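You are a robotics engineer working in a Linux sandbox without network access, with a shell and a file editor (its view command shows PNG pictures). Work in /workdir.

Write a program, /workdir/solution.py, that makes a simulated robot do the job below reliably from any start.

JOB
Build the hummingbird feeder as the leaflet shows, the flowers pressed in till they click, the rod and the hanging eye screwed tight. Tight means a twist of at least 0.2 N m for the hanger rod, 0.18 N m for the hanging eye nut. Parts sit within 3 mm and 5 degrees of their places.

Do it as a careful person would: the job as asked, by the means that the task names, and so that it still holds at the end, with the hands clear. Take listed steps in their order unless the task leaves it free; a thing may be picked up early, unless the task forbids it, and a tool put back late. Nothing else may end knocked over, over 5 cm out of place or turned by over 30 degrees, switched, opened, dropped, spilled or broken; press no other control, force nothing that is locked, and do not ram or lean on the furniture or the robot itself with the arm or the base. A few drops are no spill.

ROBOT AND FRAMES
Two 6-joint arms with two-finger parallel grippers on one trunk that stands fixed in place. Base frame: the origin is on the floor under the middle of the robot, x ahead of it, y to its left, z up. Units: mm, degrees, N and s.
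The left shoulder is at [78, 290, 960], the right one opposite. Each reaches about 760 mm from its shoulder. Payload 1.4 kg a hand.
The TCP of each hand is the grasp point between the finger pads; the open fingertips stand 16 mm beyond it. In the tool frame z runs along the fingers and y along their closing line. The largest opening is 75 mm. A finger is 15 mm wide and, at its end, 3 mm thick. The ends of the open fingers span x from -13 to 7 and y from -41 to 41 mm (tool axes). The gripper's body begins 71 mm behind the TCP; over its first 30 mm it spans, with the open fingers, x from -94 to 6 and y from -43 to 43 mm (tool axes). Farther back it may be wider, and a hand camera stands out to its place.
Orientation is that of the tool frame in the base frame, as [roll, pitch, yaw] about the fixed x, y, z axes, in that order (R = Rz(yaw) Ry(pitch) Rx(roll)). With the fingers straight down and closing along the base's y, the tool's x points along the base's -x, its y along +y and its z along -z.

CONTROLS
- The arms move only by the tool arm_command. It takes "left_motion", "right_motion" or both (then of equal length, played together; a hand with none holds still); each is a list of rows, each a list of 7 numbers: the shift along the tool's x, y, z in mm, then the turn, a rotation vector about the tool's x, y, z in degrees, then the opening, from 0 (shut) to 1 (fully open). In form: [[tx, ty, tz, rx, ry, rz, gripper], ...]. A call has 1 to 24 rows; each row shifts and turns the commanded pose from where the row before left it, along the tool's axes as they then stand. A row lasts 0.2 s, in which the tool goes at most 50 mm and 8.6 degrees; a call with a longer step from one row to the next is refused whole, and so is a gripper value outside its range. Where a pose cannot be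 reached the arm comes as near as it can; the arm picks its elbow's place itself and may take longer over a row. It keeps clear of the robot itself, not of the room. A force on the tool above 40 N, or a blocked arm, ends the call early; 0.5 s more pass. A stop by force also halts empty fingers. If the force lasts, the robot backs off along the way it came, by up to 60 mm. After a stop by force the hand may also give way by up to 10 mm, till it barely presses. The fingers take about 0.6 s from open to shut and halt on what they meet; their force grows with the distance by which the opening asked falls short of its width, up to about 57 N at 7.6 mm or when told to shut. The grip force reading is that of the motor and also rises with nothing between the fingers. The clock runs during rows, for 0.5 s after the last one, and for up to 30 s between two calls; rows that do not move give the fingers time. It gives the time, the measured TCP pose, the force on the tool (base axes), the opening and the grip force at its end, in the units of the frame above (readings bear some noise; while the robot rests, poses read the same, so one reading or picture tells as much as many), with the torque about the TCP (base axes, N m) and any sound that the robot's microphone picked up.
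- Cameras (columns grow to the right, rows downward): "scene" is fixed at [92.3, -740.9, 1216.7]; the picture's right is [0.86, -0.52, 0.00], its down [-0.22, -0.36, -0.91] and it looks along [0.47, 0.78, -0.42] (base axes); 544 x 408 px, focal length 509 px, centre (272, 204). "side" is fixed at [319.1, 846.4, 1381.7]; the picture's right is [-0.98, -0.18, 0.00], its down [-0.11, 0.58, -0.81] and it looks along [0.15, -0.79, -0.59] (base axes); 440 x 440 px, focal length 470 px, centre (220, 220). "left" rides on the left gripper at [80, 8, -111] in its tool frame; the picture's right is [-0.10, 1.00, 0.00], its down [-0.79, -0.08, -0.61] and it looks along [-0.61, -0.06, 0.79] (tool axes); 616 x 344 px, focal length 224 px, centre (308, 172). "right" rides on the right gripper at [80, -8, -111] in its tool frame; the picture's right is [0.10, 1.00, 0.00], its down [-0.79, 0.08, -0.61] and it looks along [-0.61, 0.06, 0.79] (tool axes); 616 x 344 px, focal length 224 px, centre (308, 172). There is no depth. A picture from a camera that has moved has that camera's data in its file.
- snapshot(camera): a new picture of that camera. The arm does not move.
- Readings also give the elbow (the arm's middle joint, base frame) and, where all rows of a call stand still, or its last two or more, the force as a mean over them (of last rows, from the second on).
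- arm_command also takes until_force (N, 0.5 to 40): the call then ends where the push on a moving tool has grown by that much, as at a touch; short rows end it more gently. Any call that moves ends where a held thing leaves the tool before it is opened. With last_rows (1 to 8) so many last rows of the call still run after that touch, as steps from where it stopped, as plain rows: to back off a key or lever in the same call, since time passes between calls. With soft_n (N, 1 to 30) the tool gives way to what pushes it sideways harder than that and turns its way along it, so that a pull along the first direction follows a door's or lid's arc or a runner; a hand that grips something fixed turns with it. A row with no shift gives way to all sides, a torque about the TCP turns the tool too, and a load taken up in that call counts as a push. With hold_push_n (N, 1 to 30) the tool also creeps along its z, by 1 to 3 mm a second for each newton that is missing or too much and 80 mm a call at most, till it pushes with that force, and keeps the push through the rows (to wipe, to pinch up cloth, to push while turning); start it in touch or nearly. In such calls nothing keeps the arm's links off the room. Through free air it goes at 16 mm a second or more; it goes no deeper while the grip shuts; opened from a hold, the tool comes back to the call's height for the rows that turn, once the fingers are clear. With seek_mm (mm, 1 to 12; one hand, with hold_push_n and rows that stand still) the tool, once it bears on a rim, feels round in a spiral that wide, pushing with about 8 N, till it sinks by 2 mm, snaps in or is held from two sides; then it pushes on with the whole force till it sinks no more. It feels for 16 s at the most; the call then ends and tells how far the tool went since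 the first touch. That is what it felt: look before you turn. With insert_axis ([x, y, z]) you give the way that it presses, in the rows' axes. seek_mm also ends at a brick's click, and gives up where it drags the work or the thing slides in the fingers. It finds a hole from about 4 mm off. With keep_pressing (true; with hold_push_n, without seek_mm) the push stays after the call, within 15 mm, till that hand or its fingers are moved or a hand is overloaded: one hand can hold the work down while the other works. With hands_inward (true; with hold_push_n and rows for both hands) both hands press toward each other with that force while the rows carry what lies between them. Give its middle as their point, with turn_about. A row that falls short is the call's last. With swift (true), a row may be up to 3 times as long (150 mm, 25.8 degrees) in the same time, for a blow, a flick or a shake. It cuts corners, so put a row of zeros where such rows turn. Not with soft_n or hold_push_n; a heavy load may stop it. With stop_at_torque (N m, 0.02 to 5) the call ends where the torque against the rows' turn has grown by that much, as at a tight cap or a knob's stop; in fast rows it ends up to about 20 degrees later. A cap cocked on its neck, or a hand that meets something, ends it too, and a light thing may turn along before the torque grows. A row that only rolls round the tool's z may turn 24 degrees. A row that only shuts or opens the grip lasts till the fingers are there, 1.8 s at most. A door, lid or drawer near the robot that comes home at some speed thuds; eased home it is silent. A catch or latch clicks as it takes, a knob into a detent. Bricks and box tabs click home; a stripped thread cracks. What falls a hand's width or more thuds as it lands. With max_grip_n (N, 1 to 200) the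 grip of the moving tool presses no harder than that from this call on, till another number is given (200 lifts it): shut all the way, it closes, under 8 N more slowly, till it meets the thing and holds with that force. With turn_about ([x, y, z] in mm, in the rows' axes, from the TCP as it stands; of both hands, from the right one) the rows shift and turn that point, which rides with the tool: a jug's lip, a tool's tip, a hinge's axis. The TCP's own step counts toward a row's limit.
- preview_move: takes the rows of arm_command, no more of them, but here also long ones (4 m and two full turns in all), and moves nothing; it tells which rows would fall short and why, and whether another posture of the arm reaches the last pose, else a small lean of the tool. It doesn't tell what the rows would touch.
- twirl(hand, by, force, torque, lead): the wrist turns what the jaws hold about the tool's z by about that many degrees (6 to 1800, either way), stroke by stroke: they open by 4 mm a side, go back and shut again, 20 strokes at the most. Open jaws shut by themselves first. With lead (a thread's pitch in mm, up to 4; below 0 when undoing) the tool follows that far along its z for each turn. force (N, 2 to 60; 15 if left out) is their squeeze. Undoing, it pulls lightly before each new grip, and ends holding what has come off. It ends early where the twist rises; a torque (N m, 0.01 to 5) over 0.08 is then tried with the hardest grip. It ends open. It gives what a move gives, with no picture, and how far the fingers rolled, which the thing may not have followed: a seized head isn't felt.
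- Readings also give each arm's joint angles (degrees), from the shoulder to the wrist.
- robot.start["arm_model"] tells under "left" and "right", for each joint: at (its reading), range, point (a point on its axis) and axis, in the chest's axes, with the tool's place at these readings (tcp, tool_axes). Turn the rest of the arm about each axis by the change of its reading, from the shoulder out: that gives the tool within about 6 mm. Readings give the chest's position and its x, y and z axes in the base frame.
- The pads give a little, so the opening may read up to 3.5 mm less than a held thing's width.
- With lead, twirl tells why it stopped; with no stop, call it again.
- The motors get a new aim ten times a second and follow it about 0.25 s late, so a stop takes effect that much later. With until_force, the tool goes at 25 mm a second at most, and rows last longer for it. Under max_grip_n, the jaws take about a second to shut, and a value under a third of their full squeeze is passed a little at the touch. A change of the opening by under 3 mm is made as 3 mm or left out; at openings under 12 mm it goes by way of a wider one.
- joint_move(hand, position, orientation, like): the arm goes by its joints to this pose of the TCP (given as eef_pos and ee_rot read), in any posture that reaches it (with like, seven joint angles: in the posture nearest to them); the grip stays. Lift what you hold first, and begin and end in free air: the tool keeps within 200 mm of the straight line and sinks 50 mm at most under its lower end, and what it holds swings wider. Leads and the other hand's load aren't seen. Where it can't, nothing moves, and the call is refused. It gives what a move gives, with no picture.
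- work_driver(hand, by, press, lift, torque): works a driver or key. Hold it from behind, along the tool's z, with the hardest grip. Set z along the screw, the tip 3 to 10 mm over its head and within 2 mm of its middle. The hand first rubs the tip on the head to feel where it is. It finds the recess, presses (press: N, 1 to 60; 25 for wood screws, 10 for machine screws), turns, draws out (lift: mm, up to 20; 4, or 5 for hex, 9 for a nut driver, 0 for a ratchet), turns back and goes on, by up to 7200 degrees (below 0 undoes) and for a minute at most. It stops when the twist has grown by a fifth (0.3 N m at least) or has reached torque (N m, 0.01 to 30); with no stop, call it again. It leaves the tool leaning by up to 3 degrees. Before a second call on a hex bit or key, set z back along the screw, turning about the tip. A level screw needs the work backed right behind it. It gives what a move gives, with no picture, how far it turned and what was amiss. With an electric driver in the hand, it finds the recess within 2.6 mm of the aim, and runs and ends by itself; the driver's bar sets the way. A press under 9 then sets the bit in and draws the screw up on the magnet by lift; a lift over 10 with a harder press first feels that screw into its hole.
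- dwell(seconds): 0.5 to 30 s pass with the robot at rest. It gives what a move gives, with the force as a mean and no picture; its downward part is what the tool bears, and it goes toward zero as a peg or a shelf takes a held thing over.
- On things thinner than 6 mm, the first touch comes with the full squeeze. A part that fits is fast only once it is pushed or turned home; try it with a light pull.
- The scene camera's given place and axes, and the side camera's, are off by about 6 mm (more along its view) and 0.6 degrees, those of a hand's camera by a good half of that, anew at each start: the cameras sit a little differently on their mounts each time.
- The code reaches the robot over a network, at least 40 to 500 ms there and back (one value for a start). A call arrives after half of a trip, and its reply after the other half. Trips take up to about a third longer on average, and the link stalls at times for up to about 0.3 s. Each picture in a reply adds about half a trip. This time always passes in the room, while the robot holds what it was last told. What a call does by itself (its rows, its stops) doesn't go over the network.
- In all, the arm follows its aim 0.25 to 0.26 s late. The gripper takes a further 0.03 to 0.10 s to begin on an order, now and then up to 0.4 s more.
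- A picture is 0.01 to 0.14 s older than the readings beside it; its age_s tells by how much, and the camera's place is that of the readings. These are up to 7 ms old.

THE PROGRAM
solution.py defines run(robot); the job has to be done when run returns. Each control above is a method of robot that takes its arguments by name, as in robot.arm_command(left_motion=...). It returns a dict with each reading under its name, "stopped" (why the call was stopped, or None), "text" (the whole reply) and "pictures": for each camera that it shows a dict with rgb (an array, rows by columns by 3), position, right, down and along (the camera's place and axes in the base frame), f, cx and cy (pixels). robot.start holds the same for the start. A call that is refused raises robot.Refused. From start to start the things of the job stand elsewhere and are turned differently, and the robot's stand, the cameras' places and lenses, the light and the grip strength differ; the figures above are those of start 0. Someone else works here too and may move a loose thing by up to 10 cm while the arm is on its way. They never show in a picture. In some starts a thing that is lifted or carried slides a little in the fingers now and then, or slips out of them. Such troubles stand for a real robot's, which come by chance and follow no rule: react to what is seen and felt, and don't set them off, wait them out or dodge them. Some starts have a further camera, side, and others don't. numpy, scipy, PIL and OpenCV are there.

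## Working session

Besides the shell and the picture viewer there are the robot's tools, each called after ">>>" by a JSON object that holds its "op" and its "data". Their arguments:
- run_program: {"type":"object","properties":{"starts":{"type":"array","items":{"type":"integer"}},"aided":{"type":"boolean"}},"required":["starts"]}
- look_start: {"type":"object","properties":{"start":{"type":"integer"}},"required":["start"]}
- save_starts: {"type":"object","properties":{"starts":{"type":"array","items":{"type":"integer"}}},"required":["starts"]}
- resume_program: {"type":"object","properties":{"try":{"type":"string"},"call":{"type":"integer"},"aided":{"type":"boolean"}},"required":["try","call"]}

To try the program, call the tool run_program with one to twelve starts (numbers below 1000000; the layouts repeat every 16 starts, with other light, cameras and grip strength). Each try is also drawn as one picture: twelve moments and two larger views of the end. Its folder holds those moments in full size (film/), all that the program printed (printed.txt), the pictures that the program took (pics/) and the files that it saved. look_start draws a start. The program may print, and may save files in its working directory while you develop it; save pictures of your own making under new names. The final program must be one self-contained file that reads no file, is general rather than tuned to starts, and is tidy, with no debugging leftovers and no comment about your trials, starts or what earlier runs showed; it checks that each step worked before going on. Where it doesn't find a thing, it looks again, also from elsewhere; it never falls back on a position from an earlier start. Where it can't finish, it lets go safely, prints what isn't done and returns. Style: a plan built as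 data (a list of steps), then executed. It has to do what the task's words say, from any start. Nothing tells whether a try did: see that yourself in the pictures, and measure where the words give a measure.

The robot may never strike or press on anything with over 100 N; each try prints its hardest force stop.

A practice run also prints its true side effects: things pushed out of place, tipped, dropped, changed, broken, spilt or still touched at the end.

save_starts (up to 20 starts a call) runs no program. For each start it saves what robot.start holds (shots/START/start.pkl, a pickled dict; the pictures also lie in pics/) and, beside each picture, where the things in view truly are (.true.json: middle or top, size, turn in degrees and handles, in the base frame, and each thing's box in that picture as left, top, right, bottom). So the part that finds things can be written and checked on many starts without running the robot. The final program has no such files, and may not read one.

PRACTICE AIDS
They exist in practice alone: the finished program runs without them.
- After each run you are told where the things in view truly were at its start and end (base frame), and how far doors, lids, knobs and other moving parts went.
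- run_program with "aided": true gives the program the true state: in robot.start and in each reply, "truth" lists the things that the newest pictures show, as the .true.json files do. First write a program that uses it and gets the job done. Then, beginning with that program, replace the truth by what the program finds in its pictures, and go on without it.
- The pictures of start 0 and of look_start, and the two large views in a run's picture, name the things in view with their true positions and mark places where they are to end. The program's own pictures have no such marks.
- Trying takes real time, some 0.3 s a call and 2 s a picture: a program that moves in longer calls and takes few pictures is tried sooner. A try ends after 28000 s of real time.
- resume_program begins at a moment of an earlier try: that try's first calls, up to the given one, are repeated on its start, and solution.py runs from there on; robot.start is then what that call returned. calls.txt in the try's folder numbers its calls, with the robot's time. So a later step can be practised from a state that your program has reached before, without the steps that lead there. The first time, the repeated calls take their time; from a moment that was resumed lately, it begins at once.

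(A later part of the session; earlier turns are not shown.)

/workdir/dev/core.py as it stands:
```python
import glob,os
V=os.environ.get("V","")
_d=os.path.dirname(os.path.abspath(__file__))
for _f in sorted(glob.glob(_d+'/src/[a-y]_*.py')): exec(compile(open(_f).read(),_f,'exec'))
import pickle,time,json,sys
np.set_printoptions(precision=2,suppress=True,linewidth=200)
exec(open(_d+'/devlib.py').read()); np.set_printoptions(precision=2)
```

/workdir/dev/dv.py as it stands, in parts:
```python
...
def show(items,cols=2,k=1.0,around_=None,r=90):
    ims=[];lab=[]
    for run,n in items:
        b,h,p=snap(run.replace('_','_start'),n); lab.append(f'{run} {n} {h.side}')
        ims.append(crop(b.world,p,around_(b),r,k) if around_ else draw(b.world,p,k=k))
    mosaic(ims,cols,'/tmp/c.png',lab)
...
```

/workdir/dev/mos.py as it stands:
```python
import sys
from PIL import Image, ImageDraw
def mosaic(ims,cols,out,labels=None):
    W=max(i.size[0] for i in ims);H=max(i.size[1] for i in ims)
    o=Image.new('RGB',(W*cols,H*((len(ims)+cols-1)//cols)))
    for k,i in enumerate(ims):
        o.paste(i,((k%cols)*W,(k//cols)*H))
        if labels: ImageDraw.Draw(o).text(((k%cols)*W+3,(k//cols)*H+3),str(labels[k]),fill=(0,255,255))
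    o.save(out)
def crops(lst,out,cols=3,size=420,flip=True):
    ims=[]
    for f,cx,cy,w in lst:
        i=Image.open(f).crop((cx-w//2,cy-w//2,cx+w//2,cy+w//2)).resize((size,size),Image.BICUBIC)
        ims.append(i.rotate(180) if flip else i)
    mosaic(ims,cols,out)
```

>>> {"op": "run_program", "data": {"starts": [48,49,51,52,53,54,56,57,58,60,61,62]}}

```text
start 48: the program ran to its end; ended at 1022 s after 603 calls; force stops 0; side effects: none; picture: runs/019_start48/film.png
truly, at the start (base frame, mm): nectar basin middle [568.0, 35.0, 778.0], turned 52.0 degrees; feeder cover middle [452.0, 370.0, 758.0], turned -79.0 degrees; perch ring middle [481.0, -180.0, 752.0], turned -101.0 degrees; feeder rain roof middle [623.0, 322.0, 766.0], turned -89.0 degrees; ant moat cup middle [431.0, 82.0, 758.0], turned -99.0 degrees; hanger rod middle [523.0, -319.0, 813.0], turned -89.0 degrees; hanging eye nut middle [393.0, -324.0, 756.0], turned 82.0 degrees; flower port middle [397.0, 155.0, 756.0], turned 115.0 degrees; flower port middle [393.0, -7.0, 756.0], turned -157.0 degrees; flower port middle [358.0, 48.0, 747.0], turned -88.0 degrees; flower port middle [652.0, 209.0, 756.0], turned -156.0 degrees; feeder parts board middle [547.0, 71.0, 744.0], turned -89.0 degrees
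truly, at the end (base frame, mm): nectar basin middle [439.0, 371.0, 778.0], turned 39.0 degrees; feeder cover middle [439.0, 371.0, 787.0], turned -117.0 degrees; perch ring middle [440.0, 371.0, 791.0], turned -117.0 degrees; feeder rain roof middle [439.0, 371.0, 881.0], turned -128.0 degrees; ant moat cup middle [439.0, 371.0, 917.0], turned -92.0 degrees; hanger rod middle [439.0, 371.0, 870.0], turned -83.0 degrees; hanging eye nut middle [439.0, 371.0, 950.0], turned 145.0 degrees; flower port middle [400.0, 391.0, 786.0], turned 106.0 degrees; flower port middle [419.0, 332.0, 786.0], turned -175.0 degrees; flower port middle [479.0, 351.0, 786.0], turned -73.0 degrees; flower port middle [460.0, 410.0, 786.0], turned 118.0 degrees
truly, parts that move: meter cupboard door turns from 0 (shut) to 105 (open) degrees: 0 at the start, 0 to 0 on the way, 0 at the end

start 49: the program ran to its end; ended at 1125 s after 608 calls; force stops 0; side effects: none; picture: runs/019_start49/film.png
truly, at the start (base frame, mm): nectar basin middle [437.0, 224.0, 778.0], turned -90.0 degrees; feeder cover middle [409.0, 525.0, 758.0], turned -80.0 degrees; perch ring middle [412.0, 40.0, 752.0], turned 97.0 degrees; feeder rain roof middle [625.0, 478.0, 766.0], turned 94.0 degrees; ant moat cup middle [595.0, 78.0, 758.0], turned -19.0 degrees; hanger rod middle [465.0, -166.0, 813.0], turned -90.0 degrees; hanging eye nut middle [533.0, -198.0, 756.0], turned -107.0 degrees; flower port middle [600.0, 199.0, 756.0], turned 43.0 degrees; flower port middle [312.0, 304.0, 747.0], turned -179.0 degrees; flower port middle [552.0, 320.0, 756.0], turned 24.0 degrees; flower port middle [639.0, 263.0, 756.0], turned 163.0 degrees; feeder parts board middle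 [497.0, 224.0, 744.0], turned -90.0 degrees
truly, at the end (base frame, mm): nectar basin middle [439.0, 221.0, 778.0], turned -180.0 degrees; feeder cover middle [440.0, 221.0, 787.0], turned 151.0 degrees; perch ring middle [440.0, 221.0, 791.0], turned 61.0 degrees; feeder rain roof middle [439.0, 221.0, 881.0], turned -13.0 degrees; ant moat cup middle [439.0, 222.0, 917.0], turned -80.0 degrees; hanger rod middle [439.0, 221.0, 870.0], turned -154.0 degrees; hanging eye nut middle [439.0, 221.0, 950.0], turned -160.0 degrees; flower port middle [401.0, 242.0, 786.0], turned -42.0 degrees; flower port middle [418.0, 182.0, 786.0], turned 136.0 degrees; flower port middle [461.0, 259.0, 786.0], turned -135.0 degrees; flower port middle [478.0, 199.0, 786.0], turned 88.0 degrees; feeder parts board middle [498.0, 224.0, 744.0], turned -90.0 degrees
truly, parts that move: meter cupboard door turns from 0 (shut) to 105 (open) degrees: 0 at the start, 0 to 0 on the way, 0 at the end

start 51: the program ran to its end; ended at 1122 s after 665 calls; force stops 0; side effects: none; picture: runs/019_start51/film.png
truly, at the start (base frame, mm): nectar basin middle [475.0, 63.0, 778.0], turned 177.0 degrees; feeder cover middle [448.0, 320.0, 758.0], turned -80.0 degrees; perch ring middle [468.0, -230.0, 752.0], turned -102.0 degrees; feeder rain roof middle [657.0, 137.0, 766.0], turned 72.0 degrees; ant moat cup middle [621.0, -136.0, 758.0], turned 76.0 degrees; hanger rod middle [508.0, -370.0, 813.0], turned -90.0 degrees; hanging eye nut middle [375.0, -401.0, 756.0], turned 124.0 degrees; flower port middle [355.0, 175.0, 743.0], turned -131.0 degrees; flower port middle [380.0, -62.0, 756.0], turned 59.0 degrees; flower port middle [468.0, 200.0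, 756.0], turned -90.0 degrees; flower port middle [675.0, 1.0, 756.0], turned -12.0 degrees; feeder parts board middle [538.0, 20.0, 744.0], turned -90.0 degrees
truly, at the end (base frame, mm): nectar basin middle [435.0, 345.0, 778.0], turned -67.0 degrees; feeder cover middle [434.0, 346.0, 787.0], turned -12.0 degrees; perch ring middle [434.0, 346.0, 791.0], turned 79.0 degrees; feeder rain roof middle [435.0, 345.0, 881.0], turned 42.0 degrees; ant moat cup middle [436.0, 345.0, 917.0], turned 149.0 degrees; hanger rod middle [435.0, 345.0, 870.0], turned 48.0 degrees; hanging eye nut middle [435.0, 345.0, 950.0], turned 118.0 degrees; flower port middle [391.0, 355.0, 786.0], turned 32.0 degrees; flower port middle [444.0, 389.0, 786.0], turned -117.0 degrees; flower port middle [425.0, 303.0, 786.0], turned 49.0 degrees; flower port middle [478.0, 337.0, 786.0], turned 55.0 degrees
truly, parts that move: meter cupboard door turns from 0 (shut) to 105 (open) degrees: 0 at the start, 0 to 0 on the way, 0 at the end

start 52: the program ran to its end; ended at 1053 s after 694 calls; force stops 0; side effects: none; picture: runs/019_start52/film.png
truly, at the start (base frame, mm): nectar basin middle [478.0, 170.0, 778.0], turned -90.0 degrees; feeder cover middle [448.0, 470.0, 758.0], turned -80.0 degrees; perch ring middle [430.0, -46.0, 752.0], turned -19.0 degrees; feeder rain roof middle [660.0, 364.0, 766.0], turned 128.0 degrees; ant moat cup middle [620.0, 45.0, 758.0], turned 103.0 degrees; hanger rod middle [508.0, -220.0, 813.0], turned -90.0 degrees; hanging eye nut middle [536.0, -270.0, 747.0], turned 136.0 degrees; flower port middle [635.0, 189.0, 756.0], turned 5.0 degrees; flower port middle [358.0, 98.0, 747.0], turned 104.0 degrees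; flower port middle [377.0, 278.0, 756.0], turned -4.0 degrees; flower port middle [468.0, 290.0, 756.0], turned -90.0 degrees
truly, at the end (base frame, mm): nectar basin middle [473.0, 188.0, 778.0], turned 155.0 degrees; feeder cover middle [473.0, 187.0, 787.0], turned 121.0 degrees; perch ring middle [473.0, 187.0, 791.0], turned -150.0 degrees; feeder rain roof middle [472.0, 187.0, 881.0], turned 47.0 degrees; ant moat cup middle [473.0, 188.0, 917.0], turned 22.0 degrees; hanger rod middle [473.0, 188.0, 870.0], turned 164.0 degrees; hanging eye nut middle [473.0, 188.0, 950.0], turned 80.0 degrees; flower port middle [435.0, 165.0, 786.0], turned -118.0 degrees; flower port middle [496.0, 149.0, 786.0], turned 59.0 degrees; flower port middle [511.0, 210.0, 786.0], turned -104.0 degrees; flower port middle [451.0, 225.0, 786.0], turned 120.0 degrees; feeder parts board middle [538.0, 170.0, 744.0], turned -90.0 degrees
truly, parts that move: meter cupboard door turns from 0 (shut) to 105 (open) degrees: 0 at the start, 0 to 0 on the way, 0 at the end

start 53: the program ran to its end; ended at 1433 s after 704 calls; force stops 0; side effects: none; picture: runs/019_start53/film.png
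truly, at the start (base frame, mm): nectar basin middle [428.0, 220.0, 778.0], turned -90.0 degrees; feeder cover middle [360.0, 494.0, 758.0], turned 52.0 degrees; perch ring middle [533.0, -19.0, 752.0], turned 32.0 degrees; feeder rain roof middle [568.0, 470.0, 766.0], turned -90.0 degrees; ant moat cup middle [312.0, 81.0, 757.0], turned 31.0 degrees; hanger rod middle [458.0, -170.0, 813.0], turned -90.0 degrees; hanging eye nut middle [554.0, -168.0, 756.0], turned 161.0 degrees; flower port middle [328.0, 219.0, 756.0], turned 157.0 degrees; flower port middle [612.0, 219.0, 756.0], turned 77.0 degrees; flower port middle [541.0, 320.0, 756.0], turned 27.0 degrees; flower port middle [332.0, 316.0, 756.0], turned 68.0 degrees; feeder parts board middle [488.0, 220.0, 744.0], turned -90.0 degrees
truly, at the end (base frame, mm): nectar basin middle [441.0, 236.0, 778.0], turned 172.0 degrees; feeder cover middle [442.0, 236.0, 787.0], turned -102.0 degrees; perch ring middle [442.0, 235.0, 791.0], turned -12.0 degrees; feeder rain roof middle [442.0, 236.0, 881.0], turned -135.0 degrees; ant moat cup middle [442.0, 236.0, 917.0], turned 120.0 degrees; hanger rod middle [441.0, 236.0, 870.0], turned -178.0 degrees; hanging eye nut middle [441.0, 236.0, 950.0], turned 117.0 degrees; flower port middle [485.0, 226.0, 786.0], turned 19.0 degrees; flower port middle [612.0, 219.0, 756.0], turned 77.0 degrees; flower port middle [541.0, 320.0, 756.0], turned 27.0 degrees; flower port middle [451.0, 279.0, 786.0], turned -73.0 degrees; feeder parts board middle [488.0, 220.0, 744.0], turned -90.0 degrees
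truly, parts that move: meter cupboard door turns from 0 (shut) to 105 (open) degrees: 0 at the start, 0 to 0 on the way, 0 at the end

start 54: the program ran to its end; ended at 1180 s after 606 calls; force stops 0; side effects: none; picture: runs/019_start54/film.png
truly, at the start (base frame, mm): nectar basin middle [555.0, 68.0, 778.0], turned 138.0 degrees; feeder cover middle [461.0, 381.0, 758.0], turned -80.0 degrees; perch ring middle [564.0, -163.0, 752.0], turned 89.0 degrees; feeder rain roof middle [718.0, 303.0, 766.0], turned 5.0 degrees; ant moat cup middle [390.0, 11.0, 758.0], turned -57.0 degrees; hanger rod middle [515.0, -310.0, 813.0], turned -90.0 degrees; hanging eye nut middle [441.0, -94.0, 756.0], turned 74.0 degrees; flower port middle [431.0, 81.0, 756.0], turned -11.0 degrees; flower port middle [522.0, 253.0, 756.0], turned 178.0 degrees; flower port middle [480.0, 261.0, 756.0], turned -90.0 degrees; flower port middle [586.0, 310.0, 756.0], turned -153.0 degrees
truly, at the end (base frame, mm): nectar basin middle [473.0, 375.0, 778.0], turned 51.0 degrees; feeder cover middle [473.0, 375.0, 787.0], turned 163.0 degrees; perch ring middle [473.0, 375.0, 791.0], turned -17.0 degrees; feeder rain roof middle [473.0, 374.0, 881.0], turned -59.0 degrees; ant moat cup middle [472.0, 375.0, 917.0], turned -60.0 degrees; hanger rod middle [473.0, 375.0, 870.0], turned -136.0 degrees; hanging eye nut middle [473.0, 375.0, 950.0], turned 116.0 degrees; flower port middle [431.0, 388.0, 786.0], turned -131.0 degrees; flower port middle [460.0, 333.0, 786.0], turned 69.0 degrees; flower port middle [485.0, 417.0, 786.0], turned -153.0 degrees; flower port middle [586.0, 310.0, 756.0], turned -153.0 degrees
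truly, parts that move: meter cupboard door turns from 0 (shut) to 105 (open) degrees: 0 at the start, 0 to 0 on the way, 0 at the end

start 56: the program ran to its end; ended at 1447 s after 692 calls; force stops 0; side effects: none; picture: runs/019_start56/film.png
truly, at the start (base frame, mm): nectar basin middle [478.0, 170.0, 778.0], turned -90.0 degrees; feeder cover middle [448.0, 470.0, 758.0], turned -80.0 degrees; perch ring middle [584.0, -70.0, 752.0], turned -39.0 degrees; feeder rain roof middle [679.0, 353.0, 766.0], turned -77.0 degrees; ant moat cup middle [413.0, 60.0, 758.0], turned -90.0 degrees; hanger rod middle [508.0, -220.0, 813.0], turned -90.0 degrees; hanging eye nut middle [413.0, -281.0, 747.0], turned -74.0 degrees; flower port middle [614.0, 185.0, 756.0], turned 8.0 degrees; flower port middle [362.0, 163.0, 747.0], turned 72.0 degrees; flower port middle [593.0, 237.0, 756.0], turned 5.0 degrees; flower port middle [360.0, 346.0, 747.0], turned -3.0 degrees; feeder parts board middle [538.0, 170.0, 744.0], turned -90.0 degrees
truly, at the end (base frame, mm): nectar basin middle [505.0, 140.0, 778.0], turned 155.0 degrees; feeder cover middle [505.0, 140.0, 787.0], turned 121.0 degrees; perch ring middle [505.0, 140.0, 791.0], turned -59.0 degrees; feeder rain roof middle [505.0, 140.0, 881.0], turned -149.0 degrees; ant moat cup middle [505.0, 141.0, 917.0], turned 168.0 degrees; hanger rod middle [505.0, 140.0, 870.0], turned 123.0 degrees; hanging eye nut middle [505.0, 140.0, 950.0], turned 146.0 degrees; flower port middle [528.0, 102.0, 786.0], turned -58.0 degrees; flower port middle [467.0, 117.0, 786.0], turned -44.0 degrees; flower port middle [483.0, 178.0, 786.0], turned -115.0 degrees; flower port middle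 [543.0, 162.0, 786.0], turned -166.0 degrees
truly, parts that move: meter cupboard door turns from 0 (shut) to 105 (open) degrees: 0 at the start, 0 to 0 on the way, 0 at the end

start 57: the program ran to its end; ended at 970 s after 550 calls; force stops 0; side effects: none; picture: runs/019_start57/film.png
truly, at the start (base frame, mm): nectar basin middle [486.0, 74.0, 778.0], turned -90.0 degrees; feeder cover middle [456.0, 374.0, 758.0], turned -80.0 degrees; perch ring middle [476.0, -176.0, 752.0], turned -102.0 degrees; feeder rain roof middle [706.0, 252.0, 766.0], turned 31.0 degrees; ant moat cup middle [452.0, -29.0, 758.0], turned 1.0 degrees; hanger rod middle [516.0, -316.0, 813.0], turned -90.0 degrees; hanging eye nut middle [590.0, -339.0, 756.0], turned 153.0 degrees; flower port middle [382.0, 92.0, 756.0], turned -108.0 degrees; flower port middle [363.0, 238.0, 747.0], turned -78.0 degrees; flower port middle [553.0, 259.0, 756.0], turned -124.0 degrees; flower port middle [666.0, -39.0, 756.0], turned 67.0 degrees
truly, at the end (base frame, mm): nectar basin middle [453.0, 366.0, 778.0], turned -80.0 degrees; feeder cover middle [454.0, 366.0, 787.0], turned -98.0 degrees; perch ring middle [454.0, 365.0, 791.0], turned -98.0 degrees; feeder rain roof middle [454.0, 366.0, 881.0], turned 52.0 degrees; ant moat cup middle [453.0, 366.0, 917.0], turned 57.0 degrees; hanger rod middle [453.0, 366.0, 870.0], turned -47.0 degrees; hanging eye nut middle [593.0, -338.0, 752.0], turned 150.0 degrees; flower port middle [497.0, 360.0, 786.0], turned -99.0 degrees; flower port middle [410.0, 372.0, 786.0], turned -114.0 degrees; flower port middle [447.0, 322.0, 786.0], turned -172.0 degrees; flower port middle [460.0, 410.0, 786.0],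 turned 66.0 degrees
truly, parts that move: meter cupboard door turns from 0 (shut) to 105 (open) degrees: 0 at the start, 0 to 0 on the way, 0 at the end

start 58: the program ran to its end; ended at 1085 s after 657 calls; force stops 0; side effects: none; picture: runs/019_start58/film.png
truly, at the start (base frame, mm): nectar basin middle [479.0, 215.0, 778.0], turned -90.0 degrees; feeder cover middle [451.0, 528.0, 758.0], turned 69.0 degrees; perch ring middle [448.0, -46.0, 752.0], turned 179.0 degrees; feeder rain roof middle [659.0, 358.0, 766.0], turned 66.0 degrees; ant moat cup middle [628.0, 161.0, 758.0], turned -164.0 degrees; hanger rod middle [511.0, -175.0, 813.0], turned -90.0 degrees; hanging eye nut middle [568.0, -218.0, 747.0], turned -177.0 degrees; flower port middle [578.0, 530.0, 756.0], turned 76.0 degrees; flower port middle [378.0, 234.0, 756.0], turned -21.0 degrees; flower port middle [524.0, 394.0, 756.0], turned 33.0 degrees; flower port middle [585.0, 60.0, 756.0], turned -177.0 degrees
truly, at the end (base frame, mm): nectar basin middle [486.0, 213.0, 778.0], turned 175.0 degrees; feeder cover middle [486.0, 213.0, 787.0], turned -59.0 degrees; perch ring middle [486.0, 212.0, 791.0], turned 122.0 degrees; feeder rain roof middle [487.0, 213.0, 881.0], turned -6.0 degrees; ant moat cup middle [487.0, 213.0, 917.0], turned 140.0 degrees; hanger rod middle [486.0, 213.0, 870.0], turned -169.0 degrees; hanging eye nut middle [486.0, 213.0, 950.0], turned -157.0 degrees; flower port middle [524.0, 235.0, 786.0], turned -119.0 degrees; flower port middle [509.0, 175.0, 786.0], turned -122.0 degrees; flower port middle [449.0, 190.0, 786.0], turned -88.0 degrees; flower port middle [463.0, 250.0, 786.0], turned 60.0 degrees;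 feeder parts board middle [539.0, 215.0, 744.0], turned -90.0 degrees

start 60: the program ran to its end; ended at 1129 s after 677 calls; force stops 0; side effects: none; picture: runs/019_start60/film.png
truly, at the start (base frame, mm): nectar basin middle [474.0, 179.0, 778.0], turned -91.0 degrees; feeder cover middle [451.0, 480.0, 758.0], turned -81.0 degrees; perch ring middle [459.0, -70.0, 752.0], turned -103.0 degrees; feeder rain roof middle [720.0, 426.0, 765.0], turned -141.0 degrees; ant moat cup middle [620.0, 33.0, 758.0], turned 75.0 degrees; hanger rod middle [496.0, -211.0, 813.0], turned -91.0 degrees; hanging eye nut middle [483.0, 85.0, 756.0], turned -169.0 degrees; flower port middle [590.0, 224.0, 756.0], turned 154.0 degrees; flower port middle [360.0, 202.0, 747.0], turned 113.0 degrees; flower port middle [640.0, 295.0, 756.0], turned 102.0 degrees; flower port middle [518.0, 358.0, 756.0], turned 121.0 degrees; feeder parts board middle [534.0, 178.0, 744.0], turned -91.0 degrees
truly, at the end (base frame, mm): nectar basin middle [468.0, 195.0, 778.0], turned 126.0 degrees; feeder cover middle [468.0, 195.0, 787.0], turned 98.0 degrees; perch ring middle [468.0, 195.0, 791.0], turned 98.0 degrees; feeder rain roof middle [469.0, 196.0, 881.0], turned 133.0 degrees; ant moat cup middle [468.0, 196.0, 917.0], turned 21.0 degrees; hanger rod middle [468.0, 195.0, 870.0], turned 127.0 degrees; hanging eye nut middle [468.0, 195.0, 950.0], turned -71.0 degrees; flower port middle [475.0, 152.0, 786.0], turned 34.0 degrees; flower port middle [425.0, 189.0, 786.0], turned -21.0 degrees; flower port middle [462.0, 239.0, 786.0], turned -77.0 degrees; flower port middle [512.0, 201.0, 786.0], turned -82.0 degrees; feeder parts board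 middle [534.0, 178.0, 744.0], turned -91.0 degrees
truly, parts that move: meter cupboard door turns from 0 (shut) to 105 (open) degrees: 0 at the start, 0 to 0 on the way, 0 at the end

start 61: the program ran to its end; ended at 1032 s after 665 calls; force stops 0; side effects: none; picture: runs/019_start61/film.png
truly, at the start (base frame, mm): nectar basin middle [499.0, 85.0, 778.0], turned -89.0 degrees; feeder cover middle [409.0, 343.0, 758.0], turned -83.0 degrees; perch ring middle [456.0, -216.0, 752.0], turned -102.0 degrees; feeder rain roof middle [659.0, 268.0, 766.0], turned 164.0 degrees; ant moat cup middle [401.0, -76.0, 758.0], turned -90.0 degrees; hanger rod middle [496.0, -356.0, 813.0], turned -90.0 degrees; hanging eye nut middle [453.0, -347.0, 756.0], turned -1.0 degrees; flower port middle [634.0, 75.0, 756.0], turned 44.0 degrees; flower port middle [395.0, 15.0, 756.0], turned 145.0 degrees; flower port middle [541.0, -71.0, 756.0], turned -128.0 degrees; flower port middle [481.0, -84.0, 756.0], turned 87.0 degrees; feeder parts board middle [526.0, 34.0, 744.0], turned -90.0 degrees
truly, at the end (base frame, mm): nectar basin middle [451.0, 351.0, 778.0], turned -157.0 degrees; feeder cover middle [451.0, 351.0, 787.0], turned -170.0 degrees; perch ring middle [451.0, 351.0, 791.0], turned -80.0 degrees; feeder rain roof middle [451.0, 351.0, 881.0], turned 129.0 degrees; ant moat cup middle [451.0, 351.0, 917.0], turned -82.0 degrees; hanger rod middle [451.0, 351.0, 870.0], turned -114.0 degrees; hanging eye nut middle [451.0, 351.0, 950.0], turned -165.0 degrees; flower port middle [494.0, 359.0, 786.0], turned -51.0 degrees; flower port middle [443.0, 395.0, 786.0], turned 131.0 degrees; flower port middle [407.0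, 344.0, 786.0], turned 146.0 degrees; flower port middle [458.0, 308.0, 786.0], turned 54.0 degrees
truly, parts that move: meter cupboard door turns from 0 (shut) to 105 (open) degrees: 0 at the start, 0 to 0 on the way, 0 at the end

start 62: the program ran to its end; ended at 1345 s after 781 calls; force stops 0; side effects: none; picture: runs/019_start62/film.png
truly, at the start (base frame, mm): nectar basin middle [468.0, -18.0, 778.0], turned -69.0 degrees; feeder cover middle [448.0, 320.0, 758.0], turned -80.0 degrees; perch ring middle [468.0, -230.0, 752.0], turned -102.0 degrees; feeder rain roof middle [694.0, 240.0, 766.0], turned 9.0 degrees; ant moat cup middle [609.0, -23.0, 758.0], turned 145.0 degrees; hanger rod middle [508.0, -370.0, 813.0], turned -90.0 degrees; hanging eye nut middle [449.0, -412.0, 747.0], turned -178.0 degrees; flower port middle [605.0, 84.0, 756.0], turned 96.0 degrees; flower port middle [377.0, 181.0, 756.0], turned -153.0 degrees; flower port middle [511.0, 206.0, 756.0], turned -111.0 degrees; flower port middle [662.0, 106.0, 756.0], turned -127.0 degrees; feeder parts board middle [538.0, 20.0, 744.0], turned -90.0 degrees
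truly, at the end (base frame, mm): nectar basin middle [444.0, 331.0, 778.0], turned -97.0 degrees; feeder cover middle [445.0, 332.0, 787.0], turned -170.0 degrees; perch ring middle [445.0, 331.0, 791.0], turned -79.0 degrees; feeder rain roof middle [444.0, 331.0, 881.0], turned -28.0 degrees; ant moat cup middle [444.0, 331.0, 917.0], turned 152.0 degrees; hanger rod middle [444.0, 331.0, 870.0], turned -94.0 degrees; hanging eye nut middle [444.0, 331.0, 950.0], turned -151.0 degrees; flower port middle [488.0, 339.0, 786.0], turned 66.0 degrees; flower port middle [453.0, 288.0, 786.0], turned 147.0 degrees; flower port middle [437.0, 375.0, 786.0], turned 52.0 degrees; flower port middle [402.0, 324.0, 786.0], turned 133.0 degrees
truly, parts that move: meter cupboard door turns from 0 (shut) to 105 (open) degrees: 0 at the start, 0 to 0 on the way, 0 at the end
```

```bash
cd /workdir/dev; for s in 48 49 51 52 53 54 56 57 58 60 61 62; do echo "== $s $(grep -c '' ../runs/019_start$s/log.txt) $(grep CHECKPOINT ../runs/019_start$s/log.txt | tail -1)"; grep -E 'TROUBLE|STOPPED|Error|thud|crack' ../runs/019_start$s/log.txt | cut -c1-150 | uniq; done
```

```text
== 48 983 [598 1010] CHECKPOINT 15 real 5996 cpu 112
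[21 53] STOPPED stopped in row 7 (left hand): the held thing left the tool; the commanded pose is now the measured one
[21 53] TROUBLE Could not put the cover on the basin: the cover slipped out.
== 49 1097 [604 1115] CHECKPOINT 15 real 6808 cpu 132
== 51 1064 [660 1110] CHECKPOINT 15 real 6344 cpu 151
[56 89] TROUBLE Could not put the perch ring on the cover: the ring is not where it was.
[506 824] TROUBLE Could not start the hanging eye on its thread: the nut is nowhere to be seen.
== 52 1277 [690 1044] CHECKPOINT 15 real 6221 cpu 143
== 53 1090 [700 1423] CHECKPOINT 15 real 7226 cpu 376
[113 176] TROUBLE Could not press in flower 2: the flower is not where it was.
[177 321] TROUBLE Could not press in flower 3: the flower is not where it was.
[190 366] TROUBLE Could not press in flower 3: the flower is not where it was.
[206 414] TROUBLE Could not press in flower 3: the fingers missed the flower.
[223 463] TROUBLE Could not press in flower 3: the fingers missed the flower.
[236 506] TROUBLE Could not press in flower 3: the flower is not where it was.
[249 550] TROUBLE Could not press in flower 3: the flower is not where it was.
[266 599] TROUBLE Could not press in flower 4: the fingers missed the flower.
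[279 632] TROUBLE Could not press in flower 4: the flower is not where it was.
[292 668] TROUBLE Could not press in flower 4: the flower is not where it was.
[305 700] TROUBLE Could not press in flower 4: the flower is not where it was.
[324 747] TROUBLE Could not press in flower 4: the fingers missed the flower.
[337 782] TROUBLE Could not press in flower 4: the flower is not where it was.
== 54 1010 [602 1171] CHECKPOINT 15 real 7848 cpu 843
[208 300] TROUBLE Could not press in flower 4: no hand gets the flower to its seat.
[216 342] TROUBLE Could not press in flower 4: no hand gets the flower to its seat.
[224 383] TROUBLE Could not press in flower 4: no hand gets the flower to its seat.
[232 424] TROUBLE Could not press in flower 4: no hand gets the flower to its seat.
[240 466] TROUBLE Could not press in flower 4: no hand gets the flower to its seat.
[248 507] TROUBLE Could not press in flower 4: no hand gets the flower to its seat.
== 56 1188 [688 1438] CHECKPOINT 15 real 8978 cpu 164
== 57 824 [550 970] CHECKPOINT 14 real 5103 cpu 153
[495 819] TROUBLE Could not start the hanging eye on its thread: the right arm does not reach.
[513 857] STOPPED stopped in row 7 (right hand): the held thing left the tool; the commanded pose is now the measured one
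[513 857] TROUBLE Could not start the hanging eye on its thread: the nut slipped out.
[522 873] TROUBLE Could not start the hanging eye on its thread: no hand gets the nut to its seat.
[530 899] TROUBLE Could not start the hanging eye on its thread: no hand gets the nut to its seat.
[538 924] TROUBLE Could not start the hanging eye on its thread: no hand gets the nut to its seat.
[546 950] TROUBLE Could not start the hanging eye on its thread: no hand gets the nut to its seat.
== 58 1079 [653 1076] CHECKPOINT 15 real 6466 cpu 134
== 60 1210 [673 1120] CHECKPOINT 15 real 6500 cpu 129
== 61 1186 [661 1022] CHECKPOINT 15 real 6063 cpu 135
[14 43] TROUBLE Could not put the cover on the basin: the cover is not where it was.
== 62 1224 [777 1335] CHECKPOINT 15 real 7740 cpu 217
[128 231] TROUBLE Could not press in flower 2: the flower is not where it was.
[148 294] TROUBLE Could not press in flower 2: the fingers missed the flower.
[382 638] TROUBLE Could not press in flower 4: the flower does not click.
```

```bash
cd /workdir/dev && Q=1 ./lg 019_53 95 200 190 | head -120
```

```text
97 . study left ring 0.88
97 . study left cover 0.77
97 . study right ring 0.77
97 . study right cover 0.53
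97 . study left flower 0.86
97 . study right flower 0.74
97 aim 9.01 [0.5,-0.3,-0.3] tilt 0.74
100 . study left ring 0.82
100 . study left cover 0.71
100 . study right ring 0.76
100 . study right cover 0.51
100 . study left flower 0.92
100 . study right flower 0.0
100 dipped -4.23 aside 0.19 tilt 1.1
101 press 22 56.31 1.39 1.33
103 . study left ring 0.85
103 . study left cover 0.73
103 . study right ring 0.76
103 . study right cover 0.51
103 . study left flower 0.92
103 . study right flower 0.0
104 SOUND heard: snap
104 press 30 56.49 snap -0.21 0.3
108 . study left ring 0.85
108 . study left cover 0.82
108 . study right ring 0.77
108 . study right cover 0.5
108 released True 0.57 0.57 1.62 -0.68 True
108 CHECKPOINT 6
108 STEP press in flower 1 True
108 . move right [250.0,-380.0,990.0] 0.0 spare 0.68 0
109 . move left [329.6,205.5,868.0] 10.0 spare 6.84 0
111 . study left ring 0.88
111 . study left cover 0.86
111 . study left roof 0.97
111 . study left cup 0.76
111 confirm flower 0.82 [332.6,213.1,745.7] 0.01
111 . study left flower 0.81
111 . study left flower 1.0
111 fetch flower [332.6,213.0,745.6] ('left',(4.3),23)
111 . move left [306.2,210.0,822.6] 22.49 spare 10.25 0
113 . study left flower 0.0
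113 TROUBLE Could not press in flower 2: the flower is not where it was.
115 . move left [250.0,420.0,990.0] 0.0 spare 7.71 0
116 . move right [250.0,-380.0,990.0] 0.0 spare 55.0 0
117 . move left [414.2,209.5,944.4] 10.0 spare 55.0 0
119 . study left ring 0.93
119 . study left cover 0.9
119 . move left [329.4,205.7,868.5] 10.0 spare 55.0 0
121 . study left ring 0.88
121 . study left cover 0.85
121 . study left roof 0.97
121 . study left cup 0.76
121 confirm flower 0.0 [332.6,213.1,745.7] 0.01
121 . study left flower 0.81
121 . study left flower 0.0
121 fetch flower [348.8,128.1,765.8] None
121 relay flower left 7.33 127.94 [386.2,481.8,765.6] False
121 . move left [334.4,102.8,810.6] 48.43 spare 2.17 0
123 . study left flower 0.8
125 . study left flower 0.79
130 . study left flower 0.79
130 took flower 15.6 [0.0,0.4,1.4,4.5,-1.4,1.3]
130 move left [387.4,481.0,803.8] 33.81 spare -2.68 0
132 . study left flower 0.86
132 . study left ring 0.0
136 . move left [385.0,471.1,887.9] 10.0 spare 10.33 0
138 . study left roof 1.0
138 confirm flower 1.0 [384.3,485.3,746.1] 60.26
138 . study left flower 0.59
138 . study left flower 0.81
138 fetch flower [384.4,485.3,746.1] ('left',(3.9),25)
138 . move left [404.5,432.8,803.6] 35.19 spare 6.89 0
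140 . study left flower 0.79
142 . study left flower 0.77
147 . study left flower 0.97
147 took flower 28.6 [-0.5,0.5,0.3,-0.9,0.7,0.1]
147 . move left [434.2,256.4,838.2] 24.28 spare 2.0 0
148 . move right [366.9,138.5,859.4] 53.0 spare 11.31 0
151 . study left ring 0.93
151 . study left cover 0.83
151 . study right ring 0.79
151 . study right cover 0.46
151 . study left flower 0.57
151 . study right flower 0.92
154 . study left ring 0.93
154 . study left cover 0.77
154 . study right ring 0.76
154 . study right cover 0.51
154 . study left flower 0.63
154 . study right flower 0.67
154 aim 8.58 [-0.8,-0.9,0.5] tilt 0.44
155 . trim [0.0,0.0,0.0,0.21,-0.27,0.0] [0.03,-0.03,0.61,0.04,-0.36,0.04]
157 . study left ring 0.92
157 . study left cover 0.79
157 . study right ring 0.77
157 . study right cover 0.49
157 . study left flower 0.67
157 . study right flower 0.92
157 aim 7.46 [1.5,0.5,-0.8] tilt 0.38
158 . trim [0.0,-0.0,0.0,-0.51,0.0,-1.14] [-0.01,0.06,-0.0,-0.68,-0.16,-1.07]
160 . study left ring 0.9
160 . study left cover 0.82
160 . study right ring 0.78
160 . study right cover 0.51
160 . study left flower 0.66
160 . study right flower 0.77
160 aim 6.69 [-0.3,0.4,0.1] tilt 0.91
163 . study left ring 0.88
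163 . study left cover 0.78
163 . study right ring 0.75
163 . study right cover 0.5
163 . study left flower 0.72
163 . study right flower 0.77
163 dipped -3.72 aside 1.05 tilt 2.22
164 press 22 30.87 2.14 2.45
166 . study left ring 0.9
166 . study left cover 0.84
166 . study right ring 0.71
166 . study right cover 0.51
```

```bash
cd /workdir/dev && cat src/f_finding.py; cat dv.py
```

```text
# ---------------------------------------------------------------- finding the parts

FLOWERS = ['flower 1', 'flower 2', 'flower 3', 'flower 4']
PARTS = ['basin', 'ring', 'cover', 'roof', 'cup', *FLOWERS, 'rod', 'nut']
TABLE = np.array([(230, -620), (790, 760)])

# How a part may rest: its tilt, the height of its origin, how far the tilt may be off, the height on its axis
# of the patch that shows, and by how much better a rare stance has to fit.
Stance = namedtuple('Stance', 'tilt lift give seen rare', defaults=[0.0])
STANCES = {'basin': [Stance(0, 0, 3, 34)], 'ring': [Stance(0, 0, 4, 8)], 'cover': [Stance(0, 0, 4, 14)],
           'roof': [Stance(0, 0, 4, 21)], 'cup': [Stance(0, 0, 10, 14)],
           'flower': [Stance(0, 0, 3, 21), Stance(61, 3, 5, 21), Stance(180, 23.3, 3, 21)],
           'rod': [Stance(0, 0, 2, 30), Stance(0, 0, 2, 8), Stance(92, 14.5, 3, 40), Stance(92, 14.5, 3, 8)],
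           'nut': [Stance(90, 12, 8, 10), Stance(0, 0, 3, 12), Stance(112, 13, 6, 10, 0.08)]}

# The least and the largest area of a part's patch, how far off it can be made out, and how well it has to fit.
Patch = namedtuple('Patch', 'low high farthest least', defaults=[0.6])
PATCHES = {'basin': Patch(2500, 22000, 650), 'ring': Patch(900, 6000, 650), 'cover': Patch(3500, 22000, 650),
           'roof': Patch(3500, 26000, 650), 'cup': Patch(600, 4500, 560), 'flower': Patch(250, 1500, 520),
           'rod': Patch(350, 3000, 560), 'nut': Patch(100, 1200, 520, 0.48)}


def height_rows(world, part):
    rows = part.jacobian()[2:3].copy()
    rows[0, world.table] -= 1
    return rows


def settle(world, part):
    """Uses that a loose part stands level on the board or on the table, once the pictures leave no doubt."""
    if part.level or part.parent:
        return
    pose, J = part.pose, part.jacobian()
    stance = min(STANCES[part.kind], key=lambda stance: abs(stance.tilt - angle(pose[:3, 2], UP)))
    lying = stance.tilt % 180 > 0
    if not lying:
        rows, misses = J[3:5] / 0.15, np.degrees(np.cross(pose[:3, 2], UP))[:2] * np.sign(pose[2, 2]) / 0.15
        if world.surprise(rows, misses) > 12:
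            return
        world.learn(rows, misses)
    rows = height_rows(world, part)
    above, doubt = part.place[2] - stance.lift - world.board, np.sqrt(rows @ world.spread @ rows.T).item()
    for level in (0, -BOARD):
        if abs(above - level) < 2.5 * doubt + 0.7 and (doubt < 1.6 or level == 0 and part.shape.radius > 50):
            give = 1.0 if lying else 0.25
            world.learn(rows / give, np.array([level - above]) / give)
            part.level = True
            return


def patch_point(world, picture, pixel, height):
    eye = picture.camera.pose
    ray = eye[:3, :3] @ picture.ray(pixel)
    return eye[:3, 3] + ray * (world.board + height - eye[2, 3]) / min(ray[2], -1e-3)


def resting_pose(world, picture, pixel, stance, turn):
    R = rot(turn * UP) @ rot((stance.tilt, 0, 0))
    return frame(patch_point(world, picture, pixel, stance.lift + R[2, 2] * stance.seen) - R[:, 2] * stance.seen, R)


def try_stance(world, picture, part, pixel, stance, turn):
    """Fits the part to a patch, supposing that it rests in that stance. Returns how well that went."""
    lying = stance.tilt % 180 > 0
    turning = 12 if lying else 4 if part.shape.symmetry else 0
    part.put_at(resting_pose(world, picture, pixel, stance, turn), [40, 40, 40, stance.give, stance.give, turning])
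    world.learn(height_rows(world, part) / 4, np.array([-0.5]))
    start, near = world.state.copy(), np.zeros(len(world.state))
    near[part.at[:2]] = (0.25 * part.shape.size + 1) ** 2
    world.search(picture, part, np.diag(near))
    if part.shape.radius > 50:
        start = world.state.copy()
        world.refine(picture, part, start, world.spread, (9, 9, 5))
    if part.shape.symmetry and not lying:
        part.base = part.base @ spin(world.turn_to_fit(picture, part))
    fit = world.refine(picture, part, start, world.spread, (4, 4, 2, 2))
    shown = world.outline(picture, part, 4)[1]
    if fit is None or shown < 0.45:
        return 0.0
    world.state = start
    doubt = stance.rare + 0.012 * world.surprise(fit.rows, fit.misses)
    if stance.tilt:
        doubt += 0.12 * ramp(norm(part.place - picture.camera.place), 200, 400) + 0.4 * (1 - shown) * (part.kind == 'nut')
    world.learn(fit.rows, fit.misses)
    return fit.quality - doubt


def likely_turns(world, picture, part, pixel, stance):
    """The two most likely headings of a part that lies on its side."""
    turns, scores = np.arange(0, 360, 15.0), []
    shifts = np.stack(np.meshgrid(*[np.arange(-9, 9.1, 1.5)] * 2, 0), -1).reshape(-1, 3) @ picture.camera.pose[:3, :3]
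    for turn in turns:
        C = inv(picture.camera.pose) @ resting_pose(world, picture, pixel, stance, turn)
        scores.append(picture.scores(C, whole_outline(part.shape.contours, inv(C)[:3, 3], 3 / picture.f), shifts, 1.3).max())
    first = np.argmax(scores)
    return turns[first], turns[np.argmax(np.where(np.abs((turns - turns[first] + 180) % 360 - 180) > 40, scores, 0))]


def stances(world, picture, part, pixel):
    """A trial for each way in which the part may rest at that pixel."""
    for stance in STANCES[part.kind]:
        for turn in likely_turns(world, picture, part, pixel, stance) if stance.tilt % 180 else (0,):
            yield partial(try_stance, world, picture, part, pixel, stance, turn)


def explained(world, picture, pixel, colour):
    """Whether a patch belongs to a part that is already accounted for."""
    eye = picture.camera.pose
    ray = eye[:3, :3] @ picture.ray(pixel)
    for part in world.things():
        alike = colour in (part.shape.colour, 'brass') and (part.kind, colour) != ('ring', 'brass')
        if part.sure and alike or (part.kind, colour) == ('rod', 'yellow'):
            if norm(np.cross(put(part.pose, part.shape.cloud) - eye[:3, 3], ray)).min() < 7 or (
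                    part.kind == 'ring' and norm(np.cross(part.place - eye[:3, 3], ray)) < 30):
                return True
    return False


def patches(world, picture, part):
    """The patches in the picture whose colour, size and place suit the part."""
    low, high, farthest, _ = PATCHES[part.kind]
    for pixel, area in picture.blobs(part.shape.colour):
        point = patch_point(world, picture, pixel, 15)
        distance = norm(point - picture.camera.place)
        area = area * (distance / picture.f) ** 2 * picture.ray(pixel)[2] ** 3
        if (not low < area < high or distance > farthest or (point[:2] < TABLE[0]).any() or (point[:2] > TABLE[1]).any()
                or explained(world, picture, pixel, part.shape.colour)):
            continue
        if part.kind != 'nut' or (picture.detail(pixel, 14 * picture.f / distance) > 0.05
                                  and world.in_sight(picture.camera.place, point + 12 * around([0, 120, 240]), part).all()):
            yield pixel, point


def find(world, picture):
    """Looks all over the picture for the loose parts whose place is not sure. Poor fits are kept as leads."""
    def missing(kind):
        return [part for part in world.parts.values() if part.kind == kind and not part.sure and part.parent is None]

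    for kinds in (['basin'], ['ring'], ['cover', 'roof'], ['cup'], ['rod'], ['flower'], ['nut']):
        options = []
        for part in [part for kind in kinds for part in missing(kind)[:1]]:
            before = part.base, world.state, world.spread
            for pixel, point in patches(world, picture, part):
                score = world.best_of(part, stances(world, picture, part, pixel), 0, 0.78)
                part.base, world.state, world.spread = before
                options.append((score - 0.1 * part.known * ramp(norm((point - part.place)[:2]), 0, 100), score, part.kind, pixel, point))
        for _, score, kind, pixel, point in sorted(options, key=lambda option: -option[0]):
            if missing(kind) and not explained(world, picture, pixel, SHAPES[kind].colour):
                part = min(missing(kind), key=lambda part: norm(part.place - point) if part.known else 60)
                least = PATCHES[kind].least
                if score > least and world.best_of(part, stances(world, picture, part, pixel), least - 0.1, 0.78):
                    part.known, part.sure, part.level = True, True, False
                    settle(world, part)
                else:
                    world.leads.append((score, kind, point))
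from core import *
from mos import *
NAME={'basin':'nectar basin','cover':'feeder cover','ring':'perch ring','roof':'feeder rain roof','cup':'ant moat cup','rod':'hanger rod','nut':'hanging eye nut','flower':'flower port'}
def truth(s):
    th={}
    for f in glob.glob(f'/workdir/shots/{s%16}/pics/*.true.json'):
        for t in json.load(open(f))['things']: th[(t['name'],tuple(t['centre']))]=t
    return list(th.values())
def errors(w,th):
    G=np.eye(4)
    for it in range(3):
        o={}; X=[]
        for n,p in w.parts.items():
            if not p.known: o[n]=None; continue
            c0=put(p.pose,p.shape.middle); c=put(G,c0); ts=[t for t in th if t['name']==NAME[p.kind]]
            if not ts: continue
            t=min(ts,key=lambda t:norm(c-t['centre'])); o[n]=np.r_[c-t['centre'],angle(p.pose[:3,2],UP)-t['tilt']]
            if p.kind in('basin','ring','cover','rod','roof') and norm(o[n][:2])<50: X.append((c0,t['centre']))
        if len(X)<2: break
        a,b=np.array(X).transpose(1,0,2); u,v=a-a.mean(0),b-b.mean(0); y=np.degrees(np.arctan2(np.cross(u,v)[:,2].sum(),(u*v)[:,:2].sum()))
        G=frame(b.mean(0))@spin(y)@frame(-a.mean(0))
    w.G=G
    return o
def draw(w,pic,bodies=None,k=2,box=None):
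    im=cv2.resize((255*(pic.rgb/255)**.75).astype(np.uint8),None,fx=k,fy=k,interpolation=cv2.INTER_CUBIC)
    for b in bodies or w.things():
        o,_=w.outline(pic,b,3)
        for p in pic.pixel(put(inv(pic.camera.pose)@b.pose,o.points)): cv2.circle(im,tuple(((p+.5)*k).astype(int).tolist()),1 if k>2 else 0,(0,255,255),-1)
    im=Image.fromarray(im)
    return im.crop([int(v*k) for v in box]) if box is not None else im
def world_for(st):
    w=World(); A={h:Arm(w,st,h) for h in ('left','right')}
    for n in PARTS: w.parts[n]=Body(w,None,np.eye(4),[0]*6,n.split()[0])
    return w,A
def entries(run):
    f=open(f'/workdir/runs/{run}/log.pkl','rb')
    while True:
        try: yield pickle.load(f)
        except EOFError: return
class Replay:
    Refused=RuntimeError
    def __init__(s,run): s.it=entries(run); s.start=next(s.it)[3]
    def __getattr__(s,k):
        def call(**kw):
            e=next(s.it); assert e[0]==k,(e[0],k); return e[3]
        return call
def snaps(run):
    for e in entries(run):
        if e[0]=='snapshot' and e[4] is not None:
            b=loads(e[4]); h=getattr(b,e[2]['camera']); yield e[1],b,h,Picture(h.camera,e[3]['pictures'][h.side])
def snap(run,n):
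    for e in entries(run):
        if e[0]=='snapshot' and e[4] is not None and e[1]>=n:
            b=loads(e[4]); h=getattr(b,e[2]['camera']); return b,h,Picture(h.camera,e[3]['pictures'][h.side])
def crop(w,pic,point,r,k,bodies=None):
    u=pic.pixel(put(inv(pic.camera.pose),point)); return draw(w,pic,bodies,k=k,box=(*(u-r),*(u+r)))
def show(items,cols=2,k=1.0,around_=None,r=90):
    ims=[];lab=[]
    for run,n in items:
        b,h,p=snap(run.replace('_','_start'),n); lab.append(f'{run} {n} {h.side}')
        ims.append(crop(b.world,p,around_(b),r,k) if around_ else draw(b.world,p,k=k))
    mosaic(ims,cols,'/tmp/c.png',lab)
def held(b):
    p=(b.left.held or b.right.held); return put(p.pose,p.shape.middle)
def zoom(items,point=held,mm=45,px=380,cols=4,after=False):
    ims=[];lab=[]
    for run,n in items:
        b,h,p=snap(run.replace('_','_start'),n); P=point(b); r=mm*p.f/put(inv(p.camera.pose),P)[2]
        if after: b.study(p,b.built()+[x.held for x in b.hands if x.held])
        lab.append(f'{run} {n} {h.side}'); ims.append(crop(b.world,p,P,r,px/2/r).resize((px,px)))
    mosaic(ims,cols,'/tmp/c.png',lab)
Looker.trace=Hand.trace=lambda *a,**k:None
def replay(run,n0,n1,at=None,quiet=True):
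    """re-runs the filter from snapshot n0 with the present code"""
    b=None; Q=[]
    for e in entries(run.replace('_','_start')):
        if e[1]<n0: continue
        if e[1]>n1: break
        if b is None:
            if e[0]!='snapshot' or e[4] is None: continue
            b=loads(e[4]); part=b.left.held or b.right.held
        if e[0]=='arm_command':
            for a in b.hands: a.read(e[3])
        elif e[2]['camera']!='scene':
            h=getattr(b,e[2]['camera']); p=Picture(h.camera,e[3]['pictures'][h.side]); b.study(p,b.built()); Q.append((h is part.parent,b.world.track(p,part,1.5)))
        else:
            m=min([Mount(part,k) for k in range(4)] if part.kind=='flower' else [Mount(part)],key=lambda m:m.aside); T=e[3]['truth']; B=[t for t in T if t['name']==NAME['basin']][0]['centre']
            t=min([t for t in T if t['name']==NAME[part.kind]],key=lambda t:norm(np.subtract(t['centre'],B)-(put(part.pose,part.shape.middle)-put(b.basin.pose,b.basin.shape.middle))))
            d=put(part.pose,part.shape.middle)-put(b.basin.pose,b.basin.shape.middle)-np.subtract(t['centre'],B)
            print(f"  {run} {e[1]} h {m.height-m.seat.mouth:.1f} aside {m.aside:.1f} tilt {m.tilt:.0f}/{t['tilt']} truez {t['centre'][2]-744:.0f} err",d.round(1))
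    Q=np.array(Q); print(run,'own',Q[Q[:,0]>0,1].mean().round(2),'other',Q[Q[:,0]==0,1].mean().round(2))
```

```bash
cd /workdir/dev && rm -f /tmp/c.png; python3 - <<'EOF'
from dv import *
show([('019_53',111),('019_53',113),('019_53',121),('019_53',123)],2,1.3)
EOF
Q=1 ./lg 019_53 170 265 150 | grep -v "study left \(ring\|cover\|roof\|cup\)\|study right \(ring\|cover\)" | head -90
```

```text
171 released True 0.77 0.44 1.03 -0.4 True
171 CHECKPOINT 7
171 STEP press in flower 2 True
171 . move left [546.3,303.3,911.8] 10.0 spare 7.09 0
173 confirm flower 0.97 [548.8,310.6,788.8] 180.0
173 . study left flower 0.93
173 fetch flower [549.1,310.4,788.7] None
173 relay flower left 4.15 91.24 [386.5,464.2,765.6] False
173 . move left [504.0,325.4,819.6] 50.0 spare 1.33 0
175 . study left flower 0.46
177 . study left flower 0.0
177 TROUBLE Could not press in flower 3: the flower is not where it was.
180 . move left [250.0,420.0,990.0] 0.0 spare 2.0 0
181 . move right [250.0,-380.0,990.0] 0.0 spare 15.3 0
182 . move left [414.4,211.0,944.3] 10.0 spare 55.0 0
184 . move left [546.5,303.2,911.4] 10.0 spare 55.0 0
186 confirm flower 0.99 [549.2,310.4,788.5] 179.99
186 . study left flower 0.95
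186 fetch flower [549.2,310.4,788.5] None
186 relay flower left 4.18 91.24 [386.4,464.2,765.6] False
186 . move left [504.4,326.1,819.4] 50.0 spare 1.24 0
188 . study left flower 0.47
190 . study left flower 0.0
190 TROUBLE Could not press in flower 3: the flower is not where it was.
193 . move left [250.0,420.0,990.0] 0.0 spare 2.0 0
194 . move right [250.0,-380.0,990.0] 0.0 spare 55.0 0
195 . move left [414.4,210.8,944.3] 10.0 spare 55.0 0
197 . move left [546.5,303.1,911.3] 10.0 spare 55.0 0
199 confirm flower 1.0 [549.3,310.4,788.4] 180.0
199 . study left flower 0.95
199 fetch flower [549.3,310.4,788.5] None
199 relay flower left 4.2 91.23 [386.4,464.2,765.6] False
199 . move left [504.7,326.6,819.3] 50.0 spare 1.66 0
201 . study left flower 0.47
203 . study left flower 0.36
205 missed 0.0
206 TROUBLE Could not press in flower 3: the fingers missed the flower.
209 . move left [250.0,420.0,990.0] 0.0 spare 2.0 0
210 . move right [250.0,-380.0,990.0] 0.0 spare 55.0 0
211 . move left [414.4,210.6,944.5] 10.0 spare 55.0 0
213 . move left [546.6,303.1,911.4] 10.0 spare 55.0 0
215 confirm flower 1.0 [549.3,310.4,788.6] 180.0
215 . study left flower 0.93
215 fetch flower [549.4,310.4,788.6] None
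215 relay flower left 4.22 91.3 [386.4,464.2,765.6] False
215 . move left [504.8,326.8,819.5] 50.0 spare 1.78 0
217 . study left flower 0.52
219 . study left flower 0.36
222 missed 0.3
223 TROUBLE Could not press in flower 3: the fingers missed the flower.
226 . move left [250.0,420.0,990.0] 0.0 spare 2.0 0
227 . move right [250.0,-380.0,990.0] 0.0 spare 55.0 0
228 . move left [414.4,210.5,944.5] 10.0 spare 55.0 0
230 . move left [544.3,304.4,911.4] 10.0 spare 55.0 0
232 confirm flower 0.99 [549.3,310.3,788.5] 180.0
232 . study left flower 0.94
232 fetch flower [549.3,310.3,788.5] None
232 relay flower left 4.11 91.28 [386.5,464.2,765.6] False
232 . move left [502.4,317.5,819.4] 50.0 spare 0.69 0
234 . study left flower 0.47
236 . study left flower 0.0
236 TROUBLE Could not press in flower 3: the flower is not where it was.
239 . move left [250.0,420.0,990.0] 0.0 spare 1.26 0
240 . move right [250.0,-380.0,990.0] 0.0 spare 55.0 0
241 . move left [414.7,210.2,944.5] 10.0 spare 55.0 0
243 . move left [546.5,303.0,911.5] 10.0 spare 55.0 0
245 confirm flower 0.99 [549.2,310.3,788.6] 180.0
245 . study left flower 0.93
245 fetch flower [549.2,310.3,788.7] None
245 relay flower left 4.13 91.32 [386.5,464.2,765.6] False
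245 . move left [502.2,316.6,819.5] 50.0 spare 1.44 0
247 . study left flower 0.51
249 . study left flower 0.0
249 TROUBLE Could not press in flower 3: the flower is not where it was.
252 . move left [250.0,420.0,990.0] 0.0 spare 2.0 0
253 . move right [250.0,-380.0,990.0] 0.0 spare 55.0 0
254 CHECKPOINT 8
254 STEP press in flower 3 False
254 . move left [546.5,303.0,911.6] 10.0 spare 55.0 0
256 confirm flower 1.0 [549.3,310.3,788.8] 179.99
256 . study left flower 0.97
256 fetch flower [549.3,310.3,788.8] None
256 relay flower left 4.18 128.42 [386.5,481.8,765.6] False
256 . move left [504.6,326.4,819.6] 50.0 spare 1.71 0
258 . study left flower 0.47
260 . study left flower 0.38
265 missed 0.0
```

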